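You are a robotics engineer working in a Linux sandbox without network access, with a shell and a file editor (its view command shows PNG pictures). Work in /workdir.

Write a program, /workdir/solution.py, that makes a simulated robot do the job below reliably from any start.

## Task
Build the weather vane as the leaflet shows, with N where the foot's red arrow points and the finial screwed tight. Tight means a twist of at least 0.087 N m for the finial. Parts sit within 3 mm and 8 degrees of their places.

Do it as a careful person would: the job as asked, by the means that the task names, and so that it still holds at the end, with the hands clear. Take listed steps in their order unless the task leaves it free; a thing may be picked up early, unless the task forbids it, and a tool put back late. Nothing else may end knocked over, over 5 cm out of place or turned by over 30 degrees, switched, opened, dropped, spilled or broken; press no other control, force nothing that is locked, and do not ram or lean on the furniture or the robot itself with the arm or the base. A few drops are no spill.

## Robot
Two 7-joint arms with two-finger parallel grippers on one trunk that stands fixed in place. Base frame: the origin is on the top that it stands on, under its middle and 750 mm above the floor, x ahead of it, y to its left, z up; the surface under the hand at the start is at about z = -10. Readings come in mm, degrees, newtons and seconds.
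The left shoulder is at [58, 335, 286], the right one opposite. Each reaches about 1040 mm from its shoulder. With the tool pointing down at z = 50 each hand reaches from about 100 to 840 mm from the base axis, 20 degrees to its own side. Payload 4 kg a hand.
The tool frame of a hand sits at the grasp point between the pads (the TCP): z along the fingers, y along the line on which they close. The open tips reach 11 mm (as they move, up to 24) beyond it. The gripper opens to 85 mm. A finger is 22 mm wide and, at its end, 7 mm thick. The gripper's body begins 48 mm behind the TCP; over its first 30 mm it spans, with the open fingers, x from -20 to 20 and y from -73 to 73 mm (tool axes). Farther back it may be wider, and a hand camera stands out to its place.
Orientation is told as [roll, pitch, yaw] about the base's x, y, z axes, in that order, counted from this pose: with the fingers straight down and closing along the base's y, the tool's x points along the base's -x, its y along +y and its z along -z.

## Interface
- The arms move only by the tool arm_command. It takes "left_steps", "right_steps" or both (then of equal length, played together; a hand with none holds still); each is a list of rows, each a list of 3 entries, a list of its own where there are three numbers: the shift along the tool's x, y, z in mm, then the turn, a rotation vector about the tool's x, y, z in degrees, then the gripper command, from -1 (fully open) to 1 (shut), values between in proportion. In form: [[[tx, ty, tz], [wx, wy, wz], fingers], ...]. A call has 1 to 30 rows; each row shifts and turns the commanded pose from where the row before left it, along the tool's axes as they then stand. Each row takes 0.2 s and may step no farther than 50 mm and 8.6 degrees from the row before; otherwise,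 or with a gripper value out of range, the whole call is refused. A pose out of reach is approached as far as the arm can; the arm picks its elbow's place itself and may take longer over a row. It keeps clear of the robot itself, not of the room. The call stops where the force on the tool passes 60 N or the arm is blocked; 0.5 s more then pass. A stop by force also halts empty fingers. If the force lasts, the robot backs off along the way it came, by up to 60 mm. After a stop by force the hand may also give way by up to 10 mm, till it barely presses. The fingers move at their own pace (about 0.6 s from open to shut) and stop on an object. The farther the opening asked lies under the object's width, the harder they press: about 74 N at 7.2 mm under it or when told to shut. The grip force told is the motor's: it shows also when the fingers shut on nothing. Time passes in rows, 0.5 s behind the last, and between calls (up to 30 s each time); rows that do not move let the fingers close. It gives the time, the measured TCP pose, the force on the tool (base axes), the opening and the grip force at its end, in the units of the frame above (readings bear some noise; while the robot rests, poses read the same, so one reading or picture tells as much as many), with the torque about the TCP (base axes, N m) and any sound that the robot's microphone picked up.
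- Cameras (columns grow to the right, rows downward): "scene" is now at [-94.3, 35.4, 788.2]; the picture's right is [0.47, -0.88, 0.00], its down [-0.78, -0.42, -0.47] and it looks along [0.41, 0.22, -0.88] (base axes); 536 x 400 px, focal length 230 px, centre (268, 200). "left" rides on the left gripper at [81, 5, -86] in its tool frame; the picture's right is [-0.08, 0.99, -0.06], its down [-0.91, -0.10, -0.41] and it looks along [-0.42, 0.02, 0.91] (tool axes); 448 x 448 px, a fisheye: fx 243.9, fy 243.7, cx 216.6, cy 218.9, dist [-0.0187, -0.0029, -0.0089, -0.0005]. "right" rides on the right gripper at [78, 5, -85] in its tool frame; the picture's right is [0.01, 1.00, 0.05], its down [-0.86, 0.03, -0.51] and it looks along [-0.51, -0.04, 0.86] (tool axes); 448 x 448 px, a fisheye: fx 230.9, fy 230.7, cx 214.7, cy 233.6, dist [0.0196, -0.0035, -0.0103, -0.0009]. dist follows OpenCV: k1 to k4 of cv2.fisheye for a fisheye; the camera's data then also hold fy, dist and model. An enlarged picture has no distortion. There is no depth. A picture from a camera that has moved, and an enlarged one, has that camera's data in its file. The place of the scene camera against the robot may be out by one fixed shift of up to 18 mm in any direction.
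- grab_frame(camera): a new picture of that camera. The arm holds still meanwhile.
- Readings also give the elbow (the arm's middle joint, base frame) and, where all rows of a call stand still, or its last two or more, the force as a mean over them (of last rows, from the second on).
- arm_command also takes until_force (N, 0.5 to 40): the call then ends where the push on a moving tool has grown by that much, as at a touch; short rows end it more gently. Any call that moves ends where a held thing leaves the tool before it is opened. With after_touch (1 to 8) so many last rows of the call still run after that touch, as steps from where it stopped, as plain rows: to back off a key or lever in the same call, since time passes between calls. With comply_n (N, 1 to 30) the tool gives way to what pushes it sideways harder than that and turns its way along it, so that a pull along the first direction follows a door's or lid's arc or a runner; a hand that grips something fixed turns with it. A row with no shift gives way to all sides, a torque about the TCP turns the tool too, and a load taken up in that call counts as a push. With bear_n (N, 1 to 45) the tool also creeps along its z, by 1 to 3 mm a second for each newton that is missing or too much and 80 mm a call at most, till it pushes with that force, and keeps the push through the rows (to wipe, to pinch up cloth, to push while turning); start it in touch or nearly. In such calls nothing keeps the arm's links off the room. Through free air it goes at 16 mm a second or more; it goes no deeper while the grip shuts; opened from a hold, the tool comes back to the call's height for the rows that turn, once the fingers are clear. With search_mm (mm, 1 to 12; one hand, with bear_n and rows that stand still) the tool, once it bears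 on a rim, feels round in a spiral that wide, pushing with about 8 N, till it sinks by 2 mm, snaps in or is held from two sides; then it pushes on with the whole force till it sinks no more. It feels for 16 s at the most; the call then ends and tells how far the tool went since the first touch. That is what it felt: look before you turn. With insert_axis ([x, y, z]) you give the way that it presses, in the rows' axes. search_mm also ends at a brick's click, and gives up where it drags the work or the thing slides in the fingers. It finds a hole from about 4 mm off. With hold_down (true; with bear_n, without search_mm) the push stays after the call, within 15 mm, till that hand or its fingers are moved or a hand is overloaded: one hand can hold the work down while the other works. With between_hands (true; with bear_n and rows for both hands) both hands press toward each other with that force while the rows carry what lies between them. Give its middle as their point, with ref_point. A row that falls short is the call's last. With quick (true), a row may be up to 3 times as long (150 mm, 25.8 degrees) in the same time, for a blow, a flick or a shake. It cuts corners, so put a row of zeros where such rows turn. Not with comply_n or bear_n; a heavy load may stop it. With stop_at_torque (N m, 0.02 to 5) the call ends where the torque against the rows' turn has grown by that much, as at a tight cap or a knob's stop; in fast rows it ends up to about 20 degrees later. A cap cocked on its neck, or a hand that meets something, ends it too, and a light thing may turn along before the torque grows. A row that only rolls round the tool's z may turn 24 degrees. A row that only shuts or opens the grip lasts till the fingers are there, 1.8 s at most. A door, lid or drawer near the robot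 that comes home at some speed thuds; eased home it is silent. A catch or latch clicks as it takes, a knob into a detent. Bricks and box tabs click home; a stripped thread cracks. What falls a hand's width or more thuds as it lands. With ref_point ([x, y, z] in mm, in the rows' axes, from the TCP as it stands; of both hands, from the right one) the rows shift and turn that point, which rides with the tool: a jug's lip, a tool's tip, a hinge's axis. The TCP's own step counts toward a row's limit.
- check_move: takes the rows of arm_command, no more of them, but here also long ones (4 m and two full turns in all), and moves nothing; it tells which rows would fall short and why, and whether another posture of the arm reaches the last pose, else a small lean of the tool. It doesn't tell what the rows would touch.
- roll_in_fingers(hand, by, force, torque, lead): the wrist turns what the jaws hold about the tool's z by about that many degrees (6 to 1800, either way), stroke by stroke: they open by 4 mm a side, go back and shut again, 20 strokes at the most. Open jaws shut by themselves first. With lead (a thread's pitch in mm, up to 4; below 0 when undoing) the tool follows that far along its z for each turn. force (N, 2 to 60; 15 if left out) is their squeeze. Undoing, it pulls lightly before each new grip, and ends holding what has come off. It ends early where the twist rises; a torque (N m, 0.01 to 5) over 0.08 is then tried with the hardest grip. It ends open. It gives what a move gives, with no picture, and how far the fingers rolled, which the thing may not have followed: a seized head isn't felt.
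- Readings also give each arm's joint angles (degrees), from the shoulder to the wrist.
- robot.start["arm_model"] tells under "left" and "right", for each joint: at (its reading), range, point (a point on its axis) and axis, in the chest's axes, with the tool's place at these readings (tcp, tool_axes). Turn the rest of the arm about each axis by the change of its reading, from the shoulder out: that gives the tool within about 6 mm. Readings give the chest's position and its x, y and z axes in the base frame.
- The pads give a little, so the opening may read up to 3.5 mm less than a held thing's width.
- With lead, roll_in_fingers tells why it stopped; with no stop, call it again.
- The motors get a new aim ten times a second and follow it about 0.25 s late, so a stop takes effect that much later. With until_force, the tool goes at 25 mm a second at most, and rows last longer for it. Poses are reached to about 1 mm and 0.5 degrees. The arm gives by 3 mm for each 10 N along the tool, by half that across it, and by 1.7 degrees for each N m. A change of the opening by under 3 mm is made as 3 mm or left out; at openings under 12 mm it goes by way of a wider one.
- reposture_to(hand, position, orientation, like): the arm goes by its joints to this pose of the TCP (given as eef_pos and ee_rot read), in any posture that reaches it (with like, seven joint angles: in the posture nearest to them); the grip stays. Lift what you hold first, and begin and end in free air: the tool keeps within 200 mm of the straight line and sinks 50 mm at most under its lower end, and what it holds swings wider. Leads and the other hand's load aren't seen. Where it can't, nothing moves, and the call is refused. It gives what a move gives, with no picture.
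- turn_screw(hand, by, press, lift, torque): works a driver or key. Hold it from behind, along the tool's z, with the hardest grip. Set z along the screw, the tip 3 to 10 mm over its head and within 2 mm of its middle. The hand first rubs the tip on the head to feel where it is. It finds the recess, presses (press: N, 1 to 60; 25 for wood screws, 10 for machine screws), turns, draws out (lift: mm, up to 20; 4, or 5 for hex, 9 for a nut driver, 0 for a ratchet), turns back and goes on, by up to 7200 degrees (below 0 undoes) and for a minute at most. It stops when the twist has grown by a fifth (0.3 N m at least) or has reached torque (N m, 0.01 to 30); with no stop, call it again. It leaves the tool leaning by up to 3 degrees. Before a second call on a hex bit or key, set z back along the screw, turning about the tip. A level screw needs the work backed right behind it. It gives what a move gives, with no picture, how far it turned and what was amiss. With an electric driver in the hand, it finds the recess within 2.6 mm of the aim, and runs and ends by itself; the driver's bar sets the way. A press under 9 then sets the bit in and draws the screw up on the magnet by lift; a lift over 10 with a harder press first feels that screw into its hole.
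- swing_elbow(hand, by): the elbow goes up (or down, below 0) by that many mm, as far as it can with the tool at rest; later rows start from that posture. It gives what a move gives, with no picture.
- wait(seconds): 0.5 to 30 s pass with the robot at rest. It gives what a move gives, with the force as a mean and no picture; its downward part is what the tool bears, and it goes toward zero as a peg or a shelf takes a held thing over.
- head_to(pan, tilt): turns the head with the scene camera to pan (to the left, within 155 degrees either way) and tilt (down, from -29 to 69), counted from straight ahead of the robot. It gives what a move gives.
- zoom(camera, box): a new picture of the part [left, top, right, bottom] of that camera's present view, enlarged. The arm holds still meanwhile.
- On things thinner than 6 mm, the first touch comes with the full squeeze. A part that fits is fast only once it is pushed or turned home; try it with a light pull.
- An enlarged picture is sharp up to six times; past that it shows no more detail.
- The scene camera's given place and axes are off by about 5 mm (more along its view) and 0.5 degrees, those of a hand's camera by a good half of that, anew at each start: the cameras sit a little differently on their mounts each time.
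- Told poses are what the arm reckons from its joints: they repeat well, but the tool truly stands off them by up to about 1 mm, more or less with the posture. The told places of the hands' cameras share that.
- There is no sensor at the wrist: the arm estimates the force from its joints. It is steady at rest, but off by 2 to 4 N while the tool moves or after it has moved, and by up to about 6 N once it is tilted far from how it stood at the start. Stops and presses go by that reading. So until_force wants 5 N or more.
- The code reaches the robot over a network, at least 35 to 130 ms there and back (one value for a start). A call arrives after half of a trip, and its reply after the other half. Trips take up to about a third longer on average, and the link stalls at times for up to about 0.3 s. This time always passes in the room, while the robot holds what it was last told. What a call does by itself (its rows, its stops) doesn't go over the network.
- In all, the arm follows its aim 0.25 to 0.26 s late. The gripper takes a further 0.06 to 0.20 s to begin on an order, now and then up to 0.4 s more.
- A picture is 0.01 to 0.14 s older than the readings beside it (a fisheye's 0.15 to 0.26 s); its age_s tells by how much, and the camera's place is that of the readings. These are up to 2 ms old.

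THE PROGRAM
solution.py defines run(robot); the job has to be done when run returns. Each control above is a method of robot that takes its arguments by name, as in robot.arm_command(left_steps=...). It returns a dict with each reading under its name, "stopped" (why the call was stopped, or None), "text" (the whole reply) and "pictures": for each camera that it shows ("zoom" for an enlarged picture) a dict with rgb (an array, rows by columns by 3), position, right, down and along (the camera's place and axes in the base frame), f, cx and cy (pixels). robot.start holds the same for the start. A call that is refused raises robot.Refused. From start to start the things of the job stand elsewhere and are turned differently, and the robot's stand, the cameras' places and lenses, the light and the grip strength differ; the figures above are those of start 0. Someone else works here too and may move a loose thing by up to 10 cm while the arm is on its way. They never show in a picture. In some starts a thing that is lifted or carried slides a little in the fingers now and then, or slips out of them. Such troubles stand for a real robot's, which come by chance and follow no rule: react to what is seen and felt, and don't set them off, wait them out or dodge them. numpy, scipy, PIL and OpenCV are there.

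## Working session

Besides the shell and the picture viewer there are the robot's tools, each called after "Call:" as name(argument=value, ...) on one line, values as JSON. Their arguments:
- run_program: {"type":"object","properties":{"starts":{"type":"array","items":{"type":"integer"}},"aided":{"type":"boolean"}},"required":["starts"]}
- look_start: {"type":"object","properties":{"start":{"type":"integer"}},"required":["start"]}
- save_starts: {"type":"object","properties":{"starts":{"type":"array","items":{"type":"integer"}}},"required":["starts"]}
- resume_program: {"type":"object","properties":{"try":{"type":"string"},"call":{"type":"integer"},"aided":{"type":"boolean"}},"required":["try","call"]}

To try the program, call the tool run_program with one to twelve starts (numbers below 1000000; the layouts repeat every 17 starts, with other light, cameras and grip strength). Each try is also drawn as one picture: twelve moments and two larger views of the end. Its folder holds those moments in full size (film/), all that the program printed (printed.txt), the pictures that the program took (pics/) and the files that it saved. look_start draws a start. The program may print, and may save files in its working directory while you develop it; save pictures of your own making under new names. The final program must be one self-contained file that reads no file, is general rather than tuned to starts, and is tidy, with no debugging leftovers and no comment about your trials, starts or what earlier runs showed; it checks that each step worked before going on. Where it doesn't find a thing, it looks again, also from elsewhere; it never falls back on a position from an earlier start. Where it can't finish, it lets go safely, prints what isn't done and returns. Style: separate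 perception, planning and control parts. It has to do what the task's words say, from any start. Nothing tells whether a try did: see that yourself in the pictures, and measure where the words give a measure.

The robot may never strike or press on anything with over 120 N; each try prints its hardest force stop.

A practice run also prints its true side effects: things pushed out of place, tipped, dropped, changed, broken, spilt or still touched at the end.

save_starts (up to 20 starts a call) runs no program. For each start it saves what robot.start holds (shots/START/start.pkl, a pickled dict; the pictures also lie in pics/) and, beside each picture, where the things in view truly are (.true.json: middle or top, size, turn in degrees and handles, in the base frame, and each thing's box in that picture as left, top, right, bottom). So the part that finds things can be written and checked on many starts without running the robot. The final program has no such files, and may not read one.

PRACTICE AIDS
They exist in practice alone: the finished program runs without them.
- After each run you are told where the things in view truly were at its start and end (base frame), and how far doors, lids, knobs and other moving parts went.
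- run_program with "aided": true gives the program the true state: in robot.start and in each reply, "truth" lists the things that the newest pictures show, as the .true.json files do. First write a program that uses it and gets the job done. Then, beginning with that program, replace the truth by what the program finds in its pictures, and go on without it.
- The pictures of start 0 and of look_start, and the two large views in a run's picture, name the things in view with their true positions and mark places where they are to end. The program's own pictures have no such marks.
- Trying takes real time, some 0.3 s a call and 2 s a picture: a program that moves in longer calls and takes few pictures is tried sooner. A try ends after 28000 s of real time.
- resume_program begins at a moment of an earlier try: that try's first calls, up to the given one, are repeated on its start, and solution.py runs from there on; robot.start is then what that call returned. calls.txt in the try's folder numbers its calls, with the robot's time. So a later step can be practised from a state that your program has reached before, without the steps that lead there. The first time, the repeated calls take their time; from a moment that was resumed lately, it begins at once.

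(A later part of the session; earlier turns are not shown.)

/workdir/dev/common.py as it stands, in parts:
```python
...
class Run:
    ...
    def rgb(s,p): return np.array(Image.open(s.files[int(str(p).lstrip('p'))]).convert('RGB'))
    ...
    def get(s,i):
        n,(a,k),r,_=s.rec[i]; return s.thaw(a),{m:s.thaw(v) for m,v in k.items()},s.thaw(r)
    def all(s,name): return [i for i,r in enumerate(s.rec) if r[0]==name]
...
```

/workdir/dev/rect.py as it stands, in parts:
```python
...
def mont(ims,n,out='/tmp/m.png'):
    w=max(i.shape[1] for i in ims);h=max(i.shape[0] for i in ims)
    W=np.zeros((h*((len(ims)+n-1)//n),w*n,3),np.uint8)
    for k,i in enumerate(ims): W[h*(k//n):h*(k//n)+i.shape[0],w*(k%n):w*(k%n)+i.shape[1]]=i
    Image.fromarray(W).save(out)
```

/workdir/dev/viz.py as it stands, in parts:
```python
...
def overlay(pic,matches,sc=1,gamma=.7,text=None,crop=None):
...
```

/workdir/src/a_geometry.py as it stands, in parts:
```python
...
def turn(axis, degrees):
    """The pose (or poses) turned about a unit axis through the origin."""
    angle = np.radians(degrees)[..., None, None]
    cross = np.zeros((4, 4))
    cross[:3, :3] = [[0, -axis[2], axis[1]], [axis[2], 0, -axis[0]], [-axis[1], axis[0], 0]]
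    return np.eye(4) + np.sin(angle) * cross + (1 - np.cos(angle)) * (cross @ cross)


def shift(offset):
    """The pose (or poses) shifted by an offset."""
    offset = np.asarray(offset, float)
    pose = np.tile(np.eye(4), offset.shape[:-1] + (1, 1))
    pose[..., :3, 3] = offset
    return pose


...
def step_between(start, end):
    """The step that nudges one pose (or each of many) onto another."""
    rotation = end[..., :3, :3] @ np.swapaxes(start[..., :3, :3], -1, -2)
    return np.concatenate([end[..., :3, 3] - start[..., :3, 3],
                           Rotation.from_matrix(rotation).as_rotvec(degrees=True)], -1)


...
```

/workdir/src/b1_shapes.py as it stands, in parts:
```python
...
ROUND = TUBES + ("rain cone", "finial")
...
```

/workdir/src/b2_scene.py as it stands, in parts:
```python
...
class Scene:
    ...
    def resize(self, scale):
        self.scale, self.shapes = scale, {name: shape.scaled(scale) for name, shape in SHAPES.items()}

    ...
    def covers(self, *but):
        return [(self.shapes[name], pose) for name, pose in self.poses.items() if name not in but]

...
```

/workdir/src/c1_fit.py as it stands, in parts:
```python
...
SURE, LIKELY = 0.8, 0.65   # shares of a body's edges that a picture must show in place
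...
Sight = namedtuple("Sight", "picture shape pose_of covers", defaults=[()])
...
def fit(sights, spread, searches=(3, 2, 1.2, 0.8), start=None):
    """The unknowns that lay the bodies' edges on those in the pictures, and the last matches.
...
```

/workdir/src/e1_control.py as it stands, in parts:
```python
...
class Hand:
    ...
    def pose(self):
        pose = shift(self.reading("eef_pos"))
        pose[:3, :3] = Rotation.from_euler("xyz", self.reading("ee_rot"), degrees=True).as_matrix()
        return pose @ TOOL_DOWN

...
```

View /workdir/runs/026_start16/film.png

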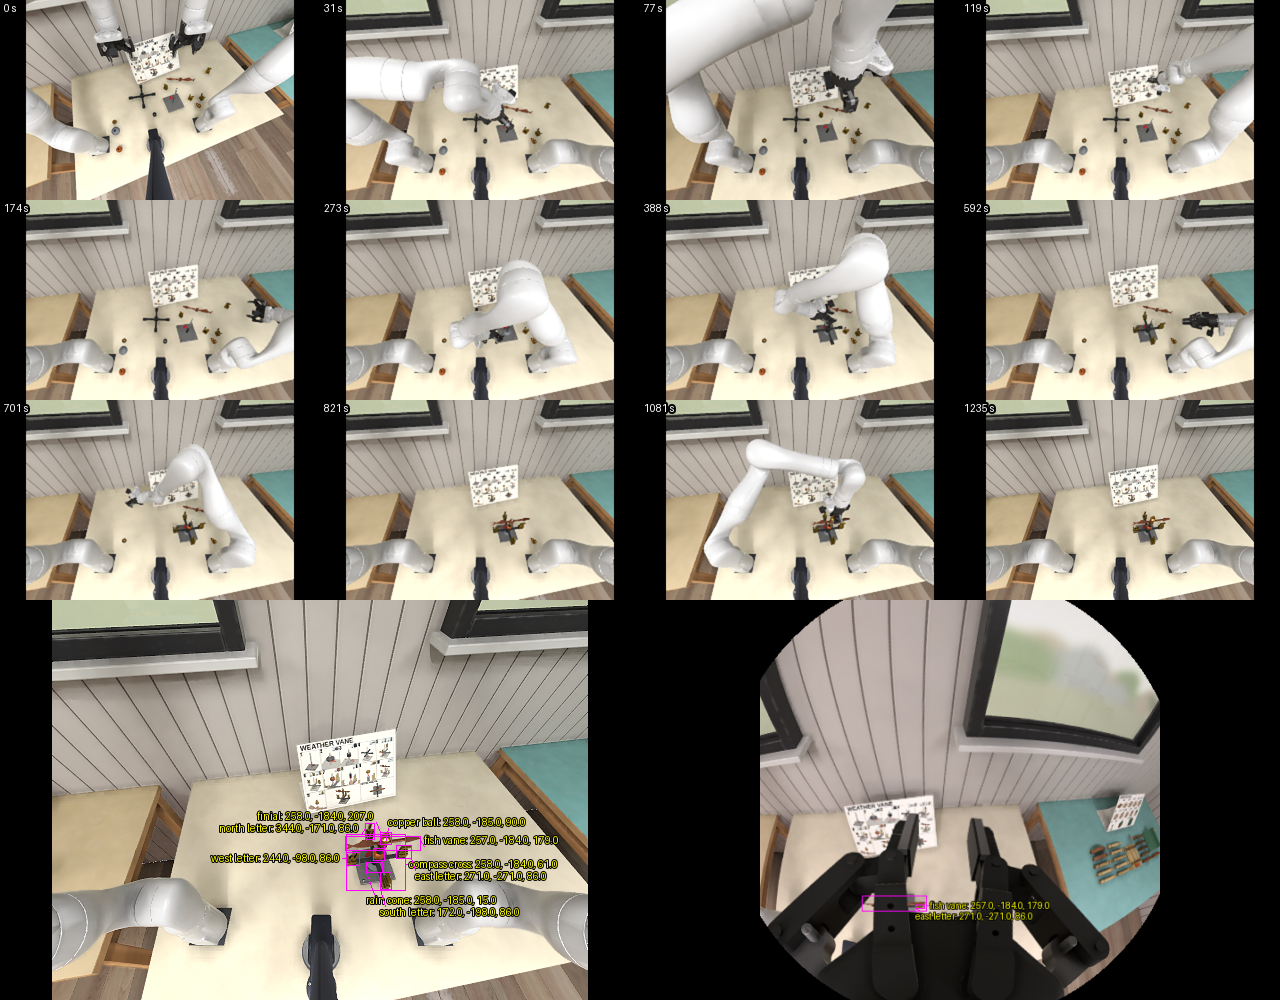

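```bash
cd /workdir && for f in runs/0[12]*/log.txt; do awk -v f=$f '/=====/{c=($0~/rain cone/); w=$0; sub(/.* w/,"",w); w=substr(w,1,4); n=0} c&&/arm_ . 1 \{\}/&&/gap [345]/{ if(n++<2){match($0,/gap [0-9.]+ [0-9.]+/); printf "%s:%s ", w, substr($0,RSTART+4,RLENGTH-4); k=1}} END{if(k)print f}' $f; done | cut -c1-250
cat > /tmp/a.py <<'E'
exec(open('/workdir/dev/common.py').read())
ims=[]
for s in (3,2,6,14,11,7,16):
    r=Run(f'/workdir/runs/026_start{s}'); n=0
    for i in r.all('refit'):
        res=r.rec[i][2]['NT'][1]
        if res[2]<LIKELY and res[0] not in('foot',) and n<3:
            a,k,res=r.get(i); n+=1+2*(s==3)
            print(s,i,res.name,a[0].file,res.support,res.match.share_shown,step_between(a[3],res.pose))
            ims.append(overlay(a[0],res))
mont(ims,4)
E
cat dev/viz.py; grep -n "LIKELY\b.*=\|SURE.*=" src/*.py | head -3; python3 /tmp/a.py
```

```text
55.0:49.20 18.40 55.0:50.00 14.70 55.0:50.50 15.30 55.0:50.00 15.00 55.0:49.50 17.00 55.0:50.00 15.60 55.0:49.50 16.80 55.0:49.50 15.70 55.0:50.00 15.10 55.0:50.00 15.30 55.0:48.80 18.70 55.0:49.20 17.80 runs/015_start4/log.txt
54.9:47.50 25.40 54.9:44.00 0.00 54.9:47.50 22.10 54.9:47.50 21.80 runs/017_start4/log.txt
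53.8:52.10 32.30 runs/020_start0/log.txt
54.8:52.10 16.50 runs/020_start1/log.txt
53.8:52.10 32.50 53.8:52.10 32.90 runs/021_start0/log.txt
54.7:52.10 16.80 54.7:52.10 16.10 runs/021_start1/log.txt
53.8:52.10 32.30 53.8:51.70 29.10 53.8:51.70 29.50 runs/022_start0/log.txt
54.7:52.10 17.00 54.7:52.10 16.40 54.7:52.10 16.10 runs/022_start1/log.txt
50.6:45.90 11.20 50.6:45.90 11.00 50.6:45.90 10.50 runs/026_start10/log.txt
55.4:50.00 4.30 55.4:48.40 7.10 55.4:50.00 4.90 55.4:50.40 4.40 55.4:50.00 3.80 runs/026_start11/log.txt
53.4:48.70 6.00 53.4:48.70 6.20 53.4:48.70 6.10 runs/026_start14/log.txt
53.2:50.40 18.10 53.2:50.40 17.20 53.2:50.40 17.50 runs/026_start16/log.txt
50.6:47.50 9.60 50.6:47.20 8.20 50.6:47.20 8.50 runs/026_start2/log.txt
54.3:50.80 14.50 54.3:50.80 14.40 54.3:50.80 14.10 runs/026_start6/log.txt
53.1:48.50 3.70 53.1:48.80 4.70 53.1:46.90 8.90 53.1:48.80 4.20 53.1:45.20 29.00 53.1:46.90 6.00 53.1:48.50 3.90 53.1:49.20 4.10 53.1:46.50 27.90 53.1:48.80 5.60 runs/026_start7/log.txt
import cv2, numpy as np
from rect import mont
def overlay(pic,matches,sc=1,gamma=.7,text=None,crop=None):
    im=(255*(pic.rgb/255)**gamma).astype(np.uint8); o=np.zeros(2)
    if crop:
        P=np.concatenate([m.pixels for m in matches]); c=(P.min(0)+P.max(0))/2; w=np.ptp(P,axis=0).max()*.55+4; o=c-w; sc=crop/(2*w)
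        im=cv2.warpAffine(im,np.array([[sc,0,-o[0]*sc],[0,sc,-o[1]*sc]]),(crop,crop),flags=cv2.INTER_CUBIC)
    else: im=cv2.warpAffine(im,np.array([[sc,0,0],[0,sc,0.]]),(int(im.shape[1]*sc),int(im.shape[0]*sc)),flags=cv2.INTER_CUBIC)
    for m in matches:
        for p,d,s in zip(m.pixels,m.offsets,m.strength):
            ok=abs(d)<max(1.2,.4/m.grain) and s>.2
            cv2.circle(im,tuple(np.round((p-o)*sc*16).astype(int)),9,(0,255,0) if ok else (255,0,255),-1,cv2.LINE_AA,4)
    if text: cv2.putText(im,text,(2,12),0,.4,(0,0,255),1)
    return im
src/c1_fit.py:5:SURE, LIKELY = 0.8, 0.65   # shares of a body's edges that a picture must show in place
src/f1_lookout.py:86:            if sum(good > LIKELY for (side, _), good in zip(views, supports) if side == hand.side) < 3:
3 83 rain cone p57 0.5565142425243553 1.0 [0.28 0.05 0.   0.   0.   0.  ]Traceback (most recent call last):
  File "/tmp/a.py", line 10, in <module>
    ims.append(overlay(a[0],res))
               ~~~~~~~^^^^^^^^^^
  File "/workdir/dev/viz.py", line 10, in overlay
    for p,d,s in zip(m.pixels,m.offsets,m.strength):
                     ^^^^^^^^
AttributeError: 'str' object has no attribute 'pixels'
```

```bash
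cd /workdir && cat src/c1_fit.py
```

```text
# =============================================================================
# Perception
# =============================================================================

SURE, LIKELY = 0.8, 0.65   # shares of a body's edges that a picture must show in place


class Picture:
    """A picture with its camera.

    `correction` is the camera's true pose in its told one; `covers` are (shape, pose) close before it.
    """

    def __init__(self, data, correction=np.eye(4), covers=()):
        self.rgb = np.asarray(data["rgb"], np.float32)
        self.size = np.array(self.rgb.shape[1::-1])
        self.told = shift(data["position"])
        self.told[:3, :3] = Rotation.from_matrix(
            np.column_stack([data["right"], data["down"], data["along"]])).as_matrix()
        self.pose, self.covers = self.told @ correction, list(covers)
        self.eye = self.pose[:3, 3]
        self.focal = np.array([data["f"], data.get("fy", data["f"])])
        self.centre = np.array([data["cx"], data["cy"]]) - 0.5
        self.distortion = np.append(1, data["dist"])[::-1] if data.get("model") == "fisheye" else None
        self.blurred = {}

    def project(self, points, pose=np.eye(4)):
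        local = placed(inverse(self.pose) @ pose, points)
        if self.distortion is None:
            return local[..., :2] / np.maximum(local[..., 2:], 1) * self.focal + self.centre
        angle = np.arctan2(length(local[..., :2]), local[..., 2])[..., None]
        bent = angle * np.polyval(self.distortion, np.minimum(angle, 1.2) ** 2)
        return unit(local[..., :2]) * bent * self.focal + self.centre

    def shows(self, points, covers=()):
        """Which of the points lie in the picture, with no cover before them."""
        pixels, rays = self.project(points), unit(points - self.eye)
        shown = ((pixels > 4) & (pixels < self.size - 5)).all(1) & (rays @ self.pose[:3, 2] > 0.55)
        for shape, pose in self.covers + list(covers):
            near = shown & (length(np.cross(placed(pose, shape.middle[None]) - self.eye, rays)) < shape.radius)
            if near.any():
                shown[near] = ~shape.hides(placed(inverse(pose), points[near]), placed(inverse(pose), self.eye[None])[0])
        return shown

    def sample(self, pixels, blur):
        blur = round(blur, 1)
        if blur not in self.blurred:
            self.blurred[blur] = cv2.GaussianBlur(self.rgb, (0, 0), blur)
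        return cv2.remap(self.blurred[blur], pixels.astype(np.float32), None, cv2.INTER_CUBIC,
                         borderMode=cv2.BORDER_REPLICATE).clip(0, 255)

    def grain(self, point):
        """The size of a pixel at that point."""
        return max((point - self.eye) @ self.pose[:3, 2], 20) / self.focal[0]


Match = namedtuple("Match", "points pixels normals offsets strength outline grain share_shown")
# One body in one picture. `pose_of` gives its pose from the unknowns; `covers` are (shape, pose) before it.
Sight = namedtuple("Sight", "picture shape pose_of covers", defaults=[()])


def match_edges(picture, shape, pose, covers, search):
    """Finds the picture's edge next to each point on the body's edges, within `search` mm."""
    eye = picture.eye[None]
    grain = picture.grain(placed(pose, shape.middle[None])[0])
    points, directions, outline = shape.edges(placed(inverse(pose), eye)[0], max(4 * grain, 0.8))
    pixels = picture.project(points, pose)
    keep = picture.shows(placed(pose, points), covers)
    points, pixels, outline = points[keep], pixels[keep], outline[keep]
    if not len(points):
        return Match(points, pixels, pixels, np.zeros(0), np.zeros(0), outline, grain, 0.0)
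    along = unit(picture.project(points + 0.1 * directions[keep], pose) - pixels)
    normals = along[:, ::-1] * [1, -1]
    stride = max(search / grain, 4) / 10
    steps = np.arange(-12, 13)
    across = pixels[:, None] + (steps * stride)[:, None] * normals[:, None]
    colours = sum(picture.sample(across + side * along[:, None], max(0.7, 0.6 * stride)) for side in (-2, 0, 2)) / 3
    slope = length(colours[:, 2:] - colours[:, :-2]) / min(2 * stride, 2.5)
    before, at, after = slope[:, :-2], slope[:, 1:-1], slope[:, 2:]
    contrast = np.maximum(at - 0.8, 0) / (colours[:, 2:-2].mean(2) + 40)
    strength = np.where((at >= before) & (at > after), contrast / (contrast + 0.05), 0)
    best = np.arange(len(points)), np.argmax(strength * np.exp(-(steps[2:-2] / 11) ** 2), 1)
    peak = np.clip((after - before)[best] / (2 * (2 * at - after - before)[best] + 1e-6), -1, 1)
    return Match(points, pixels, normals, (best[1] - 10 + peak) * stride, strength[best], outline, grain, keep.mean())


def support(matches, tolerance=0.4):
    """The share of the bodies' edges that the pictures show in place; outlines count most."""
    found = sum(((np.abs(m.offsets) < max(1.2, tolerance / m.grain)) * np.minimum(1, m.strength / 0.35))
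                @ np.where(m.outline, 1, 0.3) for m in matches)
    return found / (sum(np.where(m.outline, 1, 0.3).sum() for m in matches) + 5)


def fit(sights, spread, searches=(3, 2, 1.2, 0.8), start=None):
    """The unknowns that lay the bodies' edges on those in the pictures, and the last matches.

    `spread` tells how far from zero each unknown is likely to be.
    """
    spread = np.asarray(spread, float)
    values = np.zeros(len(spread)) if start is None else np.array(start, float)
    free = np.flatnonzero(spread)
    for search in searches:
        misses, rates, weights, widths = [], [], [], []
        for picture, shape, pose_of, covers in sights:
            match = match_edges(picture, shape, pose_of(values), covers, search)
            moved = picture.project(match.points, np.array([pose_of(values + 0.01 * e) for e in np.eye(len(spread))[free]]))
            rates.append(((moved - match.pixels) * match.normals).sum(2).T * match.grain / 0.01)
            misses.append(match.offsets * match.grain)
            weights.append(match.strength * np.where(match.outline, 1, 0.5) / (0.5 + 2 * match.grain) ** 2)
            widths.append(np.full(len(match.points), max(search / 3, match.grain)))
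        misses, rates, weights, widths = map(np.concatenate, (misses, rates, weights, widths))
        step = np.zeros(len(free))
        for leniency in (4, 2, 1, 1, 1):
            trust = weights / (1 + ((misses - rates @ step) / (leniency * widths)) ** 2) ** 2
            step = np.linalg.solve(rates.T * trust @ rates + np.diag(spread[free] ** -2),
                                   rates.T * trust @ misses - values[free] / spread[free] ** 2)
        values[free] += step
    return values, [match_edges(s.picture, s.shape, s.pose_of(values), s.covers, searches[-1]) for s in sights]


Finding = namedtuple("Finding", "name pose support match")


def refit(picture, scene, name, pose, spread, searches=(3, 2, 1.2, 0.8), covers=(), axes=np.eye(4)):
    """Lays a body on the picture; `spread` is for its shifts and turns, about its middle in these axes."""
    pivot = axes.copy()
    pivot[:3, 3] = scene.middle(name, pose)
    from_pivot = inverse(pivot) @ pose

    def pose_of(step):
        return pivot @ nudged(np.eye(4), step) @ from_pivot

    step, matches = fit([Sight(picture, scene.shapes[name], pose_of, scene.covers(name) + list(covers))], spread, searches)
    return Finding(name, pose_of(step), support(matches), matches[0])


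def calibrate(views, foot, camera_spread):
    """Measures the foot and the cameras together, from views of it given as (camera, picture).

    Returns the foot's pose, the kit's scale, each camera's correction and each view's support.
    The unknowns are the foot's place, heading and scale, six for each camera and a small shift for each view.
    """
    cameras = sorted({camera for camera, _ in views})

    def foot_pose(values):
        return shift(values[:3]) @ foot @ turn(Z, values[3])

    def correction(values, camera):
        return nudged(np.eye(4), values[5 + 6 * cameras.index(camera):])

    def sight(index, camera, picture):
        def pose_of(values):
            true_camera = shift(values[::-1][3 * index:][:3]) @ picture.told @ correction(values, camera)
            return picture.pose @ inverse(true_camera) @ foot_pose(values) @ np.diag([1 + values[4] / 100] * 3 + [1])
        return Sight(picture, SHAPES["foot"], pose_of)

    spread = np.concatenate([(30, 30, 3, 5, 4), np.tile((1, 1, 1, 0.1, 0.1, 0.1), len(cameras)) * camera_spread,
                             np.full(3 * len(views), 0.1 * camera_spread)])
    values, matches = fit([sight(i, *view) for i, view in enumerate(views)], spread, (14, 11, 8, 6, 4, 3, 2, 1.5, 1, 0.8))
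    OFFS[:]=[values[::-1][:3*len(views)].reshape(-1,3)]  #DBG
    return (foot_pose(values), 1 + values[4] / 100, {camera: correction(values, camera) for camera in cameras},
            [support([match], 0.6) for match in matches])
OFFS=[]  #DBG
```

```bash
cd /workdir && sed -i 's/overlay(a\[0\],res))/overlay(a[0],[res.match],crop=330,text=f"{s} {i}"))/' /tmp/a.py && python3 /tmp/a.py
```

```text
3 83 rain cone p57 0.5565142425243553 1.0 [0.28 0.05 0.   0.   0.   0.  ]
2 112 compass cross p74 0.0 0.0 [0. 0. 0. 0. 0. 0.]Traceback (most recent call last):
  File "/tmp/a.py", line 10, in <module>
    ims.append(overlay(a[0],[res.match],crop=330,text=f"{s} {i}"))
               ~~~~~~~^^^^^^^^^^^^^^^^^^^^^^^^^^^^^^^^^^^^^^^^^^^
  File "/workdir/dev/viz.py", line 6, in overlay
    P=np.concatenate([m.pixels for m in matches]); c=(P.min(0)+P.max(0))/2; w=np.ptp(P,axis=0).max()*.55+4; o=c-w; sc=crop/(2*w)
                                                      ~~~~~^^^
    return umr_minimum(a, axis, None, out, keepdims, initial, where)
ValueError: zero-size array to reduction operation minimum which has no identity
```

View /tmp/m.png

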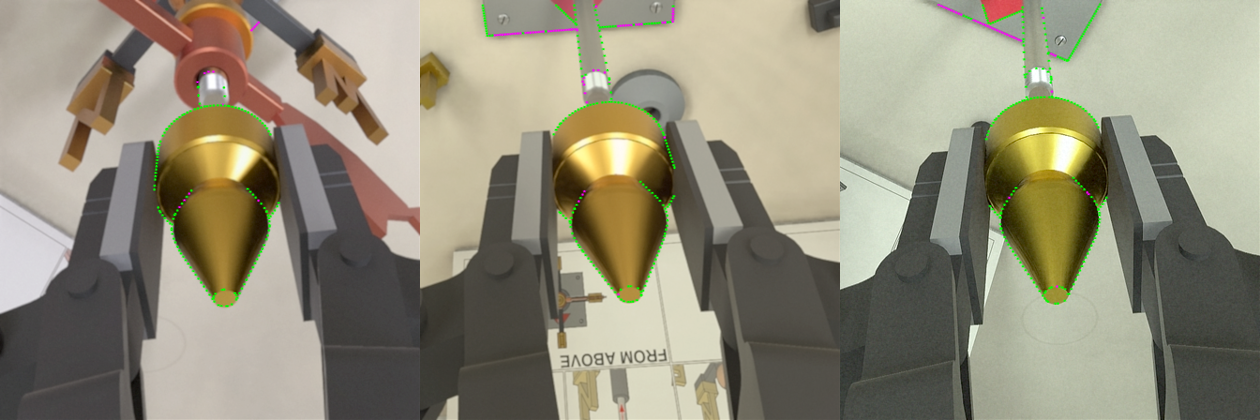

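```bash
cd /workdir && cat > dev/rej.py <<'E'
exec(open('/workdir/dev/common.py').read())
ims=[]
for d in sorted(glob.glob(f'/workdir/runs/{sys.argv[1]}*')):
    r=Run(d); seen=set()
    for i in r.all('refit'):
        res=r.rec[i][2]['NT'][1]
        if res[2]<float(sys.argv[2]) and 'covers' not in r.rec[i][1][1] and res[0] not in seen:
            a,k,res=r.get(i); seen.add(res.name)
            print(r.n,i,res.name,a[0].file,round(res.support,2),round(res.match.share_shown,2),step_between(a[3],res.pose))
            ims.append(overlay(a[0],[res.match],crop=320,text=f"{r.n} {i}") if len(res.match.points) else cv2.resize(a[0].rgb.astype(np.uint8),(320,320)))
mont(ims,4)
E
python3 dev/rej.py 026 0.7
```

```text
11 91 rain cone p63 0.69 1.0 [-0.24 -0.3   0.    0.    0.    0.  ]
14 164 fish vane p108 0.61 0.7 [0.55 0.15 0.   0.   0.   0.07]
16 171 fish vane p112 0.65 0.76 [0.3  0.59 0.   0.   0.   0.09]
2 140 copper ball p92 0.12 1.0 [0.17 0.93 0.   0.   0.   0.  ]
2 178 fish vane p117 0.62 0.84 [-0.56 -0.11  0.    0.    0.   -0.71]
2 195 finial p128 0.56 1.0 [ 2.94 -0.36  0.02 -0.03  0.06  7.13]
3 83 rain cone p57 0.56 1.0 [0.28 0.05 0.   0.   0.   0.  ]
6 195 fish vane p128 0.61 0.67 [-0.16  0.23  0.    0.    0.    0.45]
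```

View /tmp/m.png

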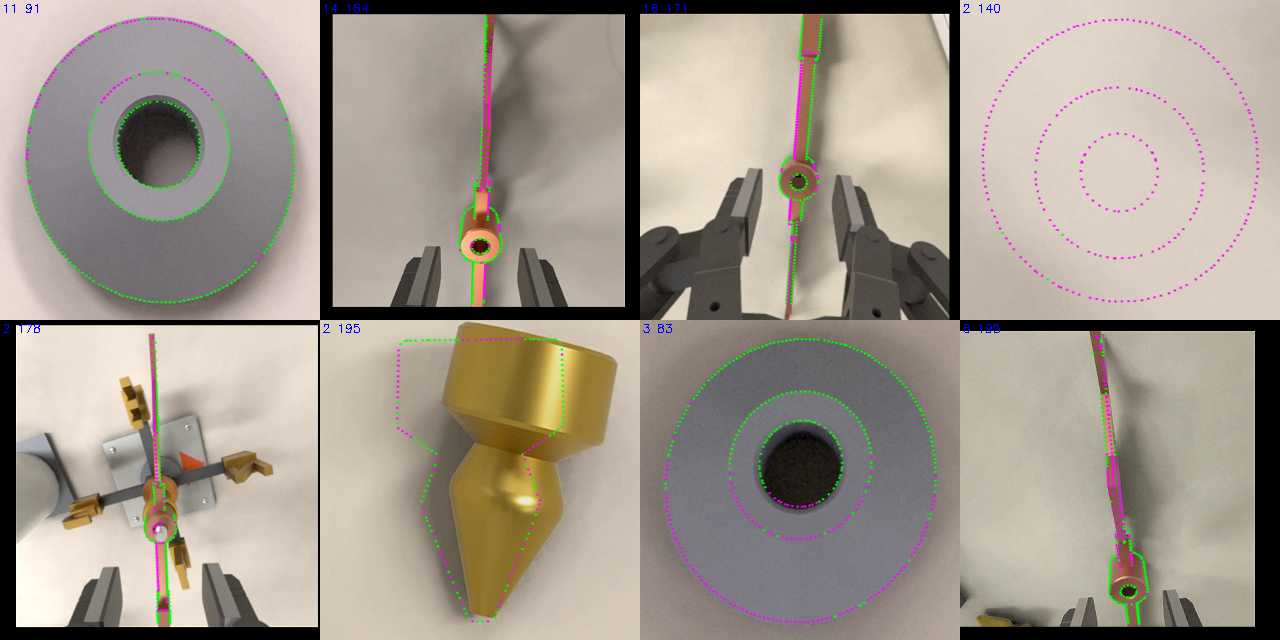

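```bash
cd /workdir && cat > /tmp/a.py <<'E'
exec(open('/workdir/dev/common.py').read())
ims=[]
for d in ['026_start7','026_start14','026_start10','026_start16','022_start0','026_start2']:
    r=Run('/workdir/runs/'+d)
    for i in r.all('measure_hold')[:1]:
            a,k,res=r.get(i)
            print(r.n,i,res.name,a[0].file,round(res.support,2),a[-1],a[1].table,a[1].scale)
            ims.append(overlay(a[0],[res.match],crop=420,text=f"{r.n} {i}"))
mont(ims,3)
E
python3 /tmp/a.py; W=150 dev/lg 026_start7 | grep -vE "identify|no way th|refit" | sed -n '18,60p'
```

```text
14 84 rain cone p58 0.98 6.989562290727147 -8.377824857709692 1.0275935199409814
10 72 rain cone p53 0.97 7.24067617789893 -6.865604907878876 0.9723260581899396
16 92 rain cone p63 0.94 3.378882357173074 -3.1640994266249693 1.0230284668363294
0 90 rain cone p63 0.97 2 -9.058421337413126 1.0337166431200877
2 84 rain cone p57 0.98 4.07041021630743 -8.000160427321998 0.9722675868784539
[195]  r 16 u20 [320.8 309.0 96.2] F [-0.4 1.7 -3.4] gap 69.60 0.00  
[195] plan_step#143 ===== rain cone r3.2 t54 w53.1 at [325. 318. -5.] > r1.7 t54 w53.1 at [203. 286. 3.] True
[196]  r 1 [320.6 309.2 96.4] F [-0.3 1.7 -3.5] gap 69.60 0.10  
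[200]  r 1 [330.3 310.0 97.3] F [-1.0 1.6 -0.5] gap 69.60 0.10  
[202]  r 11 u10 [331.0 310.2 45.2] F [-1.0 0.1 -0.7] gap 69.60 0.00  
[204]  r 6 u10 [331.4 311.0 17.3] F [-0.6 -0.2 0.0] gap 69.60 0.10  
[205]  r 1 [331.8 310.8 17.9] F [-0.7 0.0 0.5] gap 46.90 8.90  
[206]  r 1 [331.5 310.6 16.7] F [-0.6 0.0 -1.1] gap 69.30 0.00  
[206] SETBACK the jaws have missed the rain cone
[207]  r 16 u20 [331.4 311.0 96.7] F [-0.6 0.1 -3.2] gap 69.30 0.00  
[207] plan_step#146 ===== rain cone r1.7 t54 w53.1 at [326. 319. -5.] > r1.9 t54 w53.1 at [203. 286. 3.] True
[208]  r 1 [331.4 311.1 96.5] F [-0.6 0.2 -3.1] gap 69.30 0.00  
[213]  r 1 [328.6 309.6 97.5] F [0.5 0.7 -0.4] gap 69.30 0.00  
[215]  r 11 u10 [328.7 310.2 45.2] F [-2.3 -0.6 -0.3] gap 69.30 0.00  
[217]  r 6 u10 [328.4 309.6 16.9] F [-0.1 0.5 -1.1] gap 69.30 0.00  
[218]  r 1 [328.9 309.5 18.4] F [0.9 -0.2 1.4] gap 48.80 4.20  
[219]  r 1 [328.8 309.6 17.0] F [-0.4 0.5 -0.9] gap 69.30 0.10  
[219] SETBACK the jaws have missed the rain cone
[220]  r 16 u20 [328.5 310.0 96.9] F [0.1 0.2 -3.4] gap 69.30 0.10  
[220] plan_step#149 ===== rain cone r3.2 t54 w53.1 at [326. 319. -5.] > r1.3 t54 w53.1 at [203. 286. 3.] True
[221]  r 1 [328.5 310.1 96.6] F [0.2 0.1 -3.4] gap 69.30 0.20  
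[223]  r 1 [330.6 311.2 97.1] F [-2.7 1.0 -2.4] gap 69.30 0.10  
[225]  r 11 u10 [330.4 311.4 45.2] F [-0.6 -1.6 -0.7] gap 69.30 0.10  
[227]  r 6 u10 [330.8 311.6 17.1] F [-0.6 1.1 0.0] gap 69.30 0.00  
[228]  r 1 [331.0 310.7 17.7] F [-0.9 -0.2 -1.1] gap 45.20 29.00  
[229]  r 1 [330.6 311.5 17.6] F [0.0 0.7 -1.1] gap 69.30 0.00  
[229] SETBACK the jaws have missed the rain cone
[230]  r 16 u20 [330.4 311.8 96.7] F [-0.5 -1.4 -2.2] gap 69.30 0.00  
[230] plan_step#152 ===== rain cone l1.6 t54 w53.1 at [326. 320. -5.] > l2.8 t54 w53.1 at [203. 286. 3.] True
[231]  l 1 [249.6 328.5 827.0] F [-1.2 0.8 -0.1] gap 69.30 0.00  
[245]  l 1 [328.7 310.9 97.3] F [-0.9 -0.1 1.5] gap 69.30 0.10  
[247]  l 11 u10 [328.7 311.3 45.0] F [-0.5 -0.2 1.4] gap 69.30 0.10  
[249]  l 6 u10 [328.4 311.2 16.8] F [-1.5 -0.2 0.0] gap 69.30 0.00  
[250]  l 1 [328.5 311.0 17.4] F [-1.5 -1.4 1.6] gap 46.90 6.00  
[251]  l 1 [328.5 311.0 17.3] F [-1.4 -0.6 -0.1] gap 69.60 0.00  
[251] SETBACK the jaws have missed the rain cone
[252]  l 16 u20 [328.4 311.4 96.3] F [-0.8 -0.7 -1.5] gap 69.60 0.10  
[252] plan_step#155 ===== rain cone r4.1 t54 w53.1 at [326. 320. -5.] > r2.3 t54 w53.1 at [203. 286. 3.] True
[253]  r 1 [250.2 -328.5 827.0] F [0.1 0.7 0.8] gap 69.30 0.10  
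[262]  r 1 [327.6 310.8 97.5] F [-1.1 -0.6 -1.3] gap 69.30 0.00  
[264]  r 11 u10 [328.1 310.6 44.7] F [-0.9 1.0 -0.9] gap 69.30 0.00  
[266]  r 6 u10 [328.4 310.7 17.4] F [-1.6 -0.4 -0.8] gap 69.30 0.10  
[267]  r 1 [328.7 310.5 17.8] F [-0.8 -0.8 -0.1] gap 48.50 3.90  
```

View /tmp/m.png

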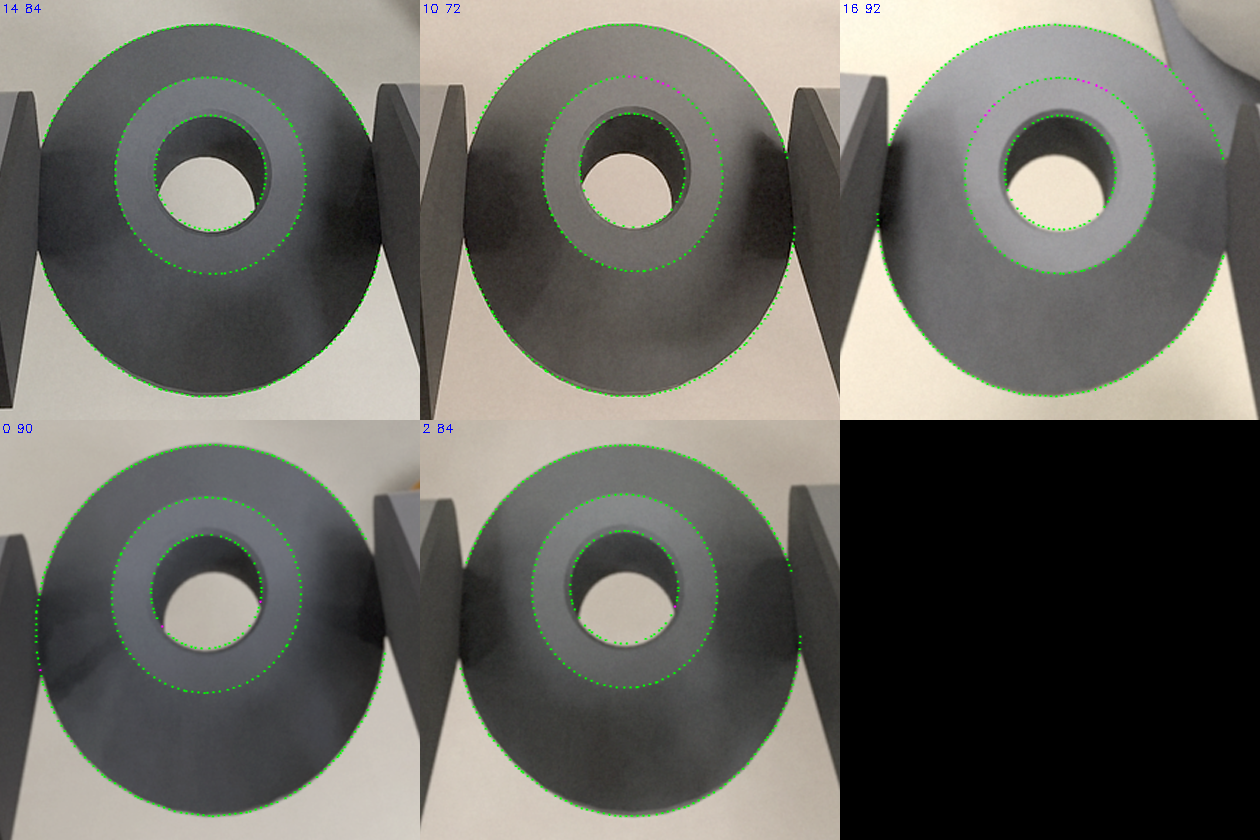

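```bash
cd /workdir && W=170 dev/lg 015_start4 | grep -vE "identify|no way th|refit" | sed -n '1,22p'; echo; W=170 dev/lg 017_start4 | grep -vE "identify|no way th|refit" | sed -n '1,30p'; echo;  W=170 dev/lg 026_start14 | grep -vE "identify|no way th|refit" | sed -n '5,20p'; tail -n 2 runs/015_start4/printed.txt runs/017_start4/printed.txt | cut -c1-200
```

```text
[135] plan_step#122 ===== rain cone l1.7 t54 w55.0 at [ 140. -182. -5.] > l1.8 t54 w55.0 at [ 326. -153. 4.] True
[136]  l 1 [249.6 328.2 827.1] F [0.4 -0.5 1.3] gap 71.20 0.00  left joints allow a turn about the tool's z of: [200.0 -200.0]
[140]  l 1 [144.9 -174.4 98.3] F [1.0 -0.8 4.1] gap 71.20 0.10  left joints allow a turn about the tool's z of: [190.0 -340.0]
[142]  l 11 u10 [145.4 -176.4 45.6] F [-0.1 0.4 3.2] gap 71.20 0.10  left joints allow a turn about the tool's z of: [190.0 -350.0]
[144]  l 6 u10 [145.3 -175.6 17.6] F [-0.5 -1.0 4.5] gap 71.20 0.00  left joints allow a turn about the tool's z of: [210.0 -350.0]
[145]  l 1 [145.2 -175.0 18.1] F [0.2 -0.3 5.7] gap 49.20 18.40  left joints allow a turn about the tool's z of: [210.0 -350.0]
[146]  l 1 [145.1 -176.0 17.9] F [0.6 1.4 4.2] gap 71.50 0.00  left joints allow a turn about the tool's z of: [210.0 -350.0]
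[146] SETBACK the jaws have missed the rain cone
[147]  l 7 [145.4 -175.3 97.8] F [-0.8 0.3 -0.6] gap 71.50 0.10  left joints allow a turn about the tool's z of: [190.0 -340.0]
[147] plan_step#125 ===== rain cone l1.0 t54 w55.0 at [ 140. -184. -5.] > l1.3 t54 w55.0 at [ 326. -153. 4.] True
[148]  l 1 [145.3 -175.3 97.1] F [-0.8 0.3 -0.7] gap 71.50 0.00  left joints allow a turn about the tool's z of: [190.0 -340.0]
[150]  l 1 [145.2 -175.6 98.1] F [1.2 -0.1 0.6] gap 71.50 0.10  left joints allow a turn about the tool's z of: [190.0 -340.0]
[152]  l 11 u10 [146.1 -176.4 46.6] F [0.5 0.4 3.0] gap 71.50 0.10  left joints allow a turn about the tool's z of: [190.0 -350.0]
[154]  l 6 u10 [145.7 -176.3 18.2] F [0.5 1.8 3.6] gap 71.50 0.00  left joints allow a turn about the tool's z of: [210.0 -350.0]
[155]  l 1 [145.0 -175.8 18.6] F [0.3 1.6 3.7] gap 50.00 14.70  left joints allow a turn about the tool's z of: [210.0 -350.0]
[156]  l 1 [145.0 -175.8 18.6] F [0.7 1.2 3.7] gap 71.20 0.00  left joints allow a turn about the tool's z of: [210.0 -350.0]
[156] SETBACK the jaws have missed the rain cone
[157]  l 7 [145.4 -175.3 98.5] F [0.0 0.0 0.6] gap 71.20 0.00  left joints allow a turn about the tool's z of: [190.0 -340.0]
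[157] plan_step#128 ===== rain cone l1.0 t54 w55.0 at [ 141. -184. -5.] > l1.3 t54 w55.0 at [ 326. -153. 4.] True
[158]  l 1 [145.6 -175.5 97.9] F [-0.1 0.0 0.5] gap 71.20 0.00  left joints allow a turn about the tool's z of: [190.0 -340.0]
[160]  l 1 [145.0 -176.4 97.9] F [-0.2 0.7 0.3] gap 71.20 0.00  left joints allow a turn about the tool's z of: [190.0 -340.0]
[162]  l 11 u10 [144.3 -177.5 45.8] F [1.2 -0.1 2.1] gap 71.20 0.10  left joints allow a turn about the tool's z of: [190.0 -350.0]

[122] plan_step#100 ===== rain cone l1.7 t54 w54.9 at [ 140. -183. -5.] > l1.8 t54 w54.9 at [ 327. -153. 4.] True
[123]  l 1 [249.9 328.6 827.3] F [0.3 -0.6 0.1] gap 71.20 0.00  
[127]  l 1 [148.6 -177.9 98.4] F [0.7 -0.1 3.1] gap 71.20 0.10  
[129]  l 11 u10 [148.7 -179.1 46.3] F [0.1 -0.5 3.2] gap 71.20 0.00  
[131]  l 6 u10 [149.0 -180.1 18.2] F [0.9 0.0 2.9] gap 71.20 0.00  
[132]  l 1 [149.4 -179.8 19.0] F [1.2 0.6 4.3] gap 47.50 25.40  
[133]  l 7 [149.3 -179.8 98.7] F [-1.0 -1.6 -0.3] gap 48.00 23.50  
[134] plan_step#104 ===== rain cone held > l0.8 t54 w54.9 at [ 327. -153. 4.] True
[135] STOP reposture_to the held thing left the tool
[135] SETBACK the left arm stopped on its way: the held thing left the tool
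[135] plan_step#105 ===== rain cone held > l0.8 t54 w54.9 at [ 327. -153. 4.] True
[138]  l 1 [332.1 -145.6 248.9] F [-1.8 -2.4 3.2] gap 44.00 0.00  
[139] SETBACK the rain cone has slipped out
[154] plan_step#127 ===== rain cone l1.8 t54 w54.9 at [ 199. -202. -5.] > l1.7 t54 w54.9 at [ 327. -153. 4.] True
[155]  l 1 [319.7 515.5 173.3] F [1.1 -1.9 0.7] gap 71.20 0.00  
[159]  l 1 [201.4 -193.5 98.2] F [-1.3 -0.2 1.3] gap 71.20 0.00  
[161]  l 11 u10 [201.0 -193.9 45.8] F [0.2 0.8 5.3] gap 71.20 0.00  
[163]  l 6 u10 [200.4 -193.5 18.1] F [0.3 0.1 3.5] gap 71.20 0.10  
[164]  l 1 [200.7 -193.1 18.6] F [-0.6 1.5 2.8] gap 47.50 22.10  
[165]  l 7 [200.6 -192.7 97.7] F [-0.7 -1.1 1.3] gap 47.50 21.30  
[166] plan_step#131 ===== rain cone held > l0.9 t54 w54.9 at [ 327. -153. 4.] True
[169]  l 1 [328.1 -143.2 249.0] F [-0.7 -0.4 2.8] gap 47.50 21.80  
[171]  l 3 [328.1 -143.2 232.0] F [1.0 0.0 4.0] gap 47.50 21.80  
[172]  l 30 u10 [327.3 -144.8 111.3] F [0.9 -0.1 2.6] gap 54.00 46.10  
[173]  l 22 u10 [328.0 -145.1 94.1] F [0.8 0.1 1.7] gap 54.00 46.00 TOUCH
[173] left 66.52 rise 196.61 xy [-0.2 -1.4]
[174]  l 8 {'bear_n': 15 'search_mm': 4} [327.6 -143.6 26.2] F [0.8 0.4 3.4] gap 54.00 45.80 it sank and bears again or is held from two sides the left tool went since th
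[175]  l 1 u10 [327.6 -143.6 26.2] F [0.2 0.3 5.9] gap 54.00 45.60  
[175] left -1.38 rise 196.61 xy [-0.6 0.1]
[176]  l 1 [327.5 -143.4 23.9] F [0.8 0.3 1.8] gap 66.80 0.00  

[137]  l 6 u10 [134.6 797.6 14.0] F [0.9 -1.2 0.1] gap 69.30 0.00  
[138]  l 1 [134.3 797.9 14.8] F [0.5 -0.8 0.4] gap 48.70 6.00  
[139]  l 16 u20 [134.2 798.0 94.2] F [0.4 -0.1 -1.6] gap 48.70 5.90  
[140] measure_hold#84 p58 rain cone dw [ 0.3 -0.1 -0. ] rt [-0. 0. -0.] sup 0.98 sh 0.89
[140] plan_step#85 ===== rain cone held > l1.8 t54 w53.4 at [245. 281. -0.] True
[143]  l 1 [248.7 290.4 239.5] F [0.4 0.0 -2.3] gap 48.70 6.20  
[144] measure_hold#86 p59 rain cone dw [ 0.2 0.4 -0. ] rt [-0. 0. -0.] sup 0.97 sh 0.89
[145]  l 1 [248.7 290.4 239.5] F [0.4 0.0 -2.3] gap 48.70 6.10  
[146]  l 30 u10 [248.0 288.3 119.2] F [0.0 0.2 -1.6] gap 52.10 27.60  
[147]  l 26 u10 [248.5 288.4 89.6] F [-0.5 0.9 -2.8] gap 52.10 27.30 TOUCH 
[147] left 66.83 rise 191.44 xy [-0.5 -1.4]
[148]  l 8 {'bear_n': 15 'search_mm': 4} [248.5 289.2 22.5] F [-0.3 0.9 -1.0] gap 52.10 26.70 it sank and bears again or is held from two sides 
[149] measure_hold#88 p60 rain cone dw [ 0.3 0.2 -0. ] rt [-0. -0. -0.] sup 0.94 sh 0.54
[149] left -0.07
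[150]  l 1 [248.4 289.2 22.5] F [-0.5 0.4 -1.6] gap 65.90 0.00  
[151]  l 30 u20 [247.4 289.8 169.2] F [-1.1 -0.2 -2.8] gap 65.90 0.10  
==> runs/015_start4/printed.txt <==
Not done: the rain cone could not be mounted
setbacks 13 [257 t359 r314] SETBACK 

==> runs/017_start4/printed.txt <==
Not done: the compass cross could not be mounted
setbacks 17 [402 t1124 r1287] REFUSE
```

```bash
cd /workdir && cat > /tmp/a.py <<'E'
exec(open('/workdir/dev/common.py').read())
import collections
for d in sorted(glob.glob('/workdir/runs/026*')):
    r=Run(d); out=collections.defaultdict(list)
    for i in r.all('refit'):
        if 'covers' in r.rec[i][1][1]: continue
        a,k,res=r.get(i)
        if res.support<.5 or len(out[res.name])>3: continue
        pic,sc,name=a[:3]
        def pose_of(v): return shift((*v[:2],0))@res.pose@turn(Z,v[2])@np.diag([1+v[3]/100]*3+[1])
        v,m=fit([Sight(pic,sc.shapes[name],pose_of,sc.covers(name))],(2,2,2*(name not in ROUND),5),(2,1.2,.8,.8))
        out[res.name].append(f"{v[3]:.1f}")
    print(r.n,'%.3f'%sc.scale,' '.join(f"{n[:6]}:{','.join(v)}" for n,v in out.items()))
E
python3 /tmp/a.py; grep -h calibrate runs/026*/log.txt | cut -c1-330
```

```text
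10 0.972 rain c:0.9,0.6 short :0.8,0.6 compas:0.5,0.1 S:0.3,0.1 N:1.2,1.3 W:0.4,-0.2 E:1.2,0.9 copper:0.3,-0.3 long s:0.8,1.0 bearin:-1.6,0.9 fish v:0.6,0.1 finial:0.5,-0.4,0.4,0.9
11 1.065 rain c:0.5,0.7,0.4,0.5
14 1.028 rain c:1.0,0.2 short :0.9,0.7 compas:0.8,0.6 S:0.3,-0.1 N:0.9,0.5 W:0.9,1.0 E:0.8,0.4 copper:0.6,0.4 long s:0.8,0.6 bearin:1.0,0.7 fish v:0.1,-1.2,0.1,-1.6 finial:0.4,-0.2,0.1,-0.2
16 1.023 rain c:-0.2,-0.4 short :-0.3,-0.4 compas:-0.6,-0.8 S:0.1,0.2 N:0.2,0.3 W:-0.1,-0.4 E:-0.4,-0.9 copper:-1.1,-1.0 long s:-0.4,-0.1 bearin:-1.2,-1.0 fish v:-0.3,-0.9 finial:-0.7,-1.0,0.2,0.1
2 0.972 rain c:1.0,0.8 short :0.8,0.7 compas:0.3,0.6 S:0.3,-0.1 N:0.6,0.1 W:1.0,0.9 E:0.3,-0.0 copper:0.1,0.2,-0.2 long s:0.8,0.6 bearin:0.7,0.7 fish v:1.3,0.9,1.3,0.4 finial:-0.1,-0.4,2.4,0.9
3 0.994 rain c:1.5,1.6,1.6,1.5
6 1.045 rain c:0.7,0.3 short :0.8,0.7 W:1.4,1.3,1.4,1.4 compas:0.4,0.7 S:1.4,1.3 N:1.4,1.1 E:0.9,0.6,0.8,0.6 copper:0.8,0.3 long s:0.9,0.9 bearin:1.2,0.8 fish v:1.2,1.1,1.1,1.0 finial:0.2,0.1,0.7,0.5
7 1.020 rain c:0.9,0.7,0.9,0.6
[79 t142 r93] calibrate#20 1.7s [ 313.7 -199.6 -6.9] -57.45 0.9723 {'left': [-3.22, 3.09, -1.03, 0.34, 0.15, 0.18], 'right': [-1.81, -0.18, 2.88, 0.12, 0.02, -0.21]} [0.92, 0.92, 0.9, 0.92, 0.89, 0.95, 0.7, 0.96, 0.95, 0.94, 0.91, 0.92, 0.94, 0.93, 0.95, 0.94, 0.94, 0.96] offs [0.3 0.3 0.2 0.1 0.1 0.3 0.3 0.2 0.2 0. 0.3 0.4 0.2 
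[78 t140 r91] calibrate#20 1.4s [293.5 -37.2 -2.9] -92.73 1.0647 {'left': [0.27, -4.74, -3.1, -0.07, -0.09, -0.24], 'right': [2.49, 1.74, -5.51, 0.31, -0.19, 0.17]} [0.75, 0.96, 0.93, 0.94, 0.9, 0.91, 0.92, 0.89, 0.76, 0.86, 0.92, 0.94, 0.89, 0.95, 0.9, 0.9, 0.76, 0.7] offs [0.2 0.2 0.3 0.3 0.1 0.3 0.1 0.2 0.3 0.2 0.2 0.1 0.3 0.
[76 t141 r92] calibrate#20 1.5s [244.6 281.3 -8.4] -85.20 1.0276 {'left': [-2.62, 0.75, -3.1, -0.18, -0.49, -0.01], 'right': [0.9, -0.65, -2.03, -0.11, -0.08, 0.13]} [0.93, 0.93, 0.94, 0.92, 0.91, 0.9, 0.86, 0.95, 0.94, 0.94, 0.92, 0.87, 0.95, 0.9, 0.85, 0.82, 0.85, 0.96] offs [0. 0.3 0.2 0.1 0.1 0.2 0.2 0.3 0.1 0.1 0.2 0.2 0.2 
[77 t143 r91] calibrate#20 1.4s [ 257.5 -184.7 -3.2] -81.05 1.0230 {'left': [-2.14, 0.33, 3.21, -0.25, 0.19, 0.14], 'right': [-0.41, 0.48, -2.41, -0.05, 0.11, 0.09]} [0.6, 0.94, 0.93, 0.96, 0.94, 0.97, 0.96, 0.96, 0.9, 0.89, 0.9, 0.88, 0.85, 0.94, 0.94, 0.94, 0.94, 0.95] offs [0.1 0. 0.1 0. 0.1 0. 0.1 0.2 0.1 0.1 0.1 0. 0.4 0.2 
[85 t176 r113] calibrate#20 3.0s [233.2 290.1 -8. ] -91.64 0.9723 {'left': [1.69, 0.07, 3.16, 0.03, 0.2, 0.04], 'right': [0.75, 0.94, -2.86, -0.24, -0.04, -0.03]} [0.72, 0.92, 0.94, 0.95, 0.93, 0.91, 0.85, 0.94, 0.78, 0.94, 0.94, 0.87, 0.86, 0.92, 0.93, 0.9, 0.78, 0.94] offs [0.1 0.2 0.2 0.1 0.1 0.2 0. 0.3 0.1 0.4 0.2 0. 0.4 0.1
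[73 t134 r88] calibrate#20 1.2s [323.3 265.3 -6.1] -134.71 0.9935 {'left': [0.13, 0.78, 3.47, 0.11, -0.02, -0.02], 'right': [-0.47, 1.12, -1.12, 0.11, 0.17, -0.18]} [0.71, 0.87, 0.77, 0.84, 0.82, 0.94, 0.91, 0.79, 0.61, 0.95, 0.96, 0.95, 0.94, 0.94, 0.86, 0.82, 0.89, 0.77] offs [0.3 0.2 0.1 0.1 0.2 0.1 0.2 0.2 0.4 0.2 0.4 0.2 0.
[76 t132 r87] calibrate#20 1.6s [262.9 -3.2 -8.8] -104.15 1.0447 {'left': [0.59, 1.51, -4.48, 0.04, 0.15, -0.0], 'right': [0.91, -3.91, 6.19, 0.28, 0.04, -0.04]} [0.9, 0.93, 0.94, 0.91, 0.91, 0.92, 0.84, 0.92, 0.96, 0.93, 0.91, 0.94, 0.89, 0.87, 0.95, 0.88, 0.9, 0.97] offs [0.2 0.3 0.1 0.2 0.1 0.1 0.1 0.2 0.2 0.3 0.3 0.3 0.3 0.1
[78 t161 r102] calibrate#20 3.3s [203.3 286.2 -5.4] -87.38 1.0204 {'left': [1.93, -2.52, -0.27, -0.06, -0.17, -0.01], 'right': [-0.79, 2.1, 1.08, 0.17, -0.05, 0.1]} [0.72, 0.88, 0.88, 0.91, 0.82, 0.92, 0.88, 0.94, 0.84, 0.96, 0.92, 0.93, 0.96, 0.88, 0.93, 0.94, 0.84, 0.96] offs [0.1 0.2 0.2 0.2 0.1 0.1 0. 0.1 0.1 0.2 0.1 0.1 0.1
```

```bash
cd /workdir && cat > /tmp/a.py <<'E'
exec(open('/workdir/dev/common.py').read())
ims=[]
for s,i in ((14,164),(16,171),(6,195)):
    r=Run(f'/workdir/runs/026_start{s}'); a,k,res=r.get(i)
    im=overlay(a[0],[res.match],sc=2.2); P=res.match.pixels*2.2; c=int((P[:,0].min()+P[:,0].max())/2)
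    raw=overlay(a[0],[],sc=2.2)
    ims+= [im[:,c-110:c+110],raw[:,c-110:c+110]]
mont(ims,6)
E
python3 /tmp/a.py
```

```text
(no output)
```

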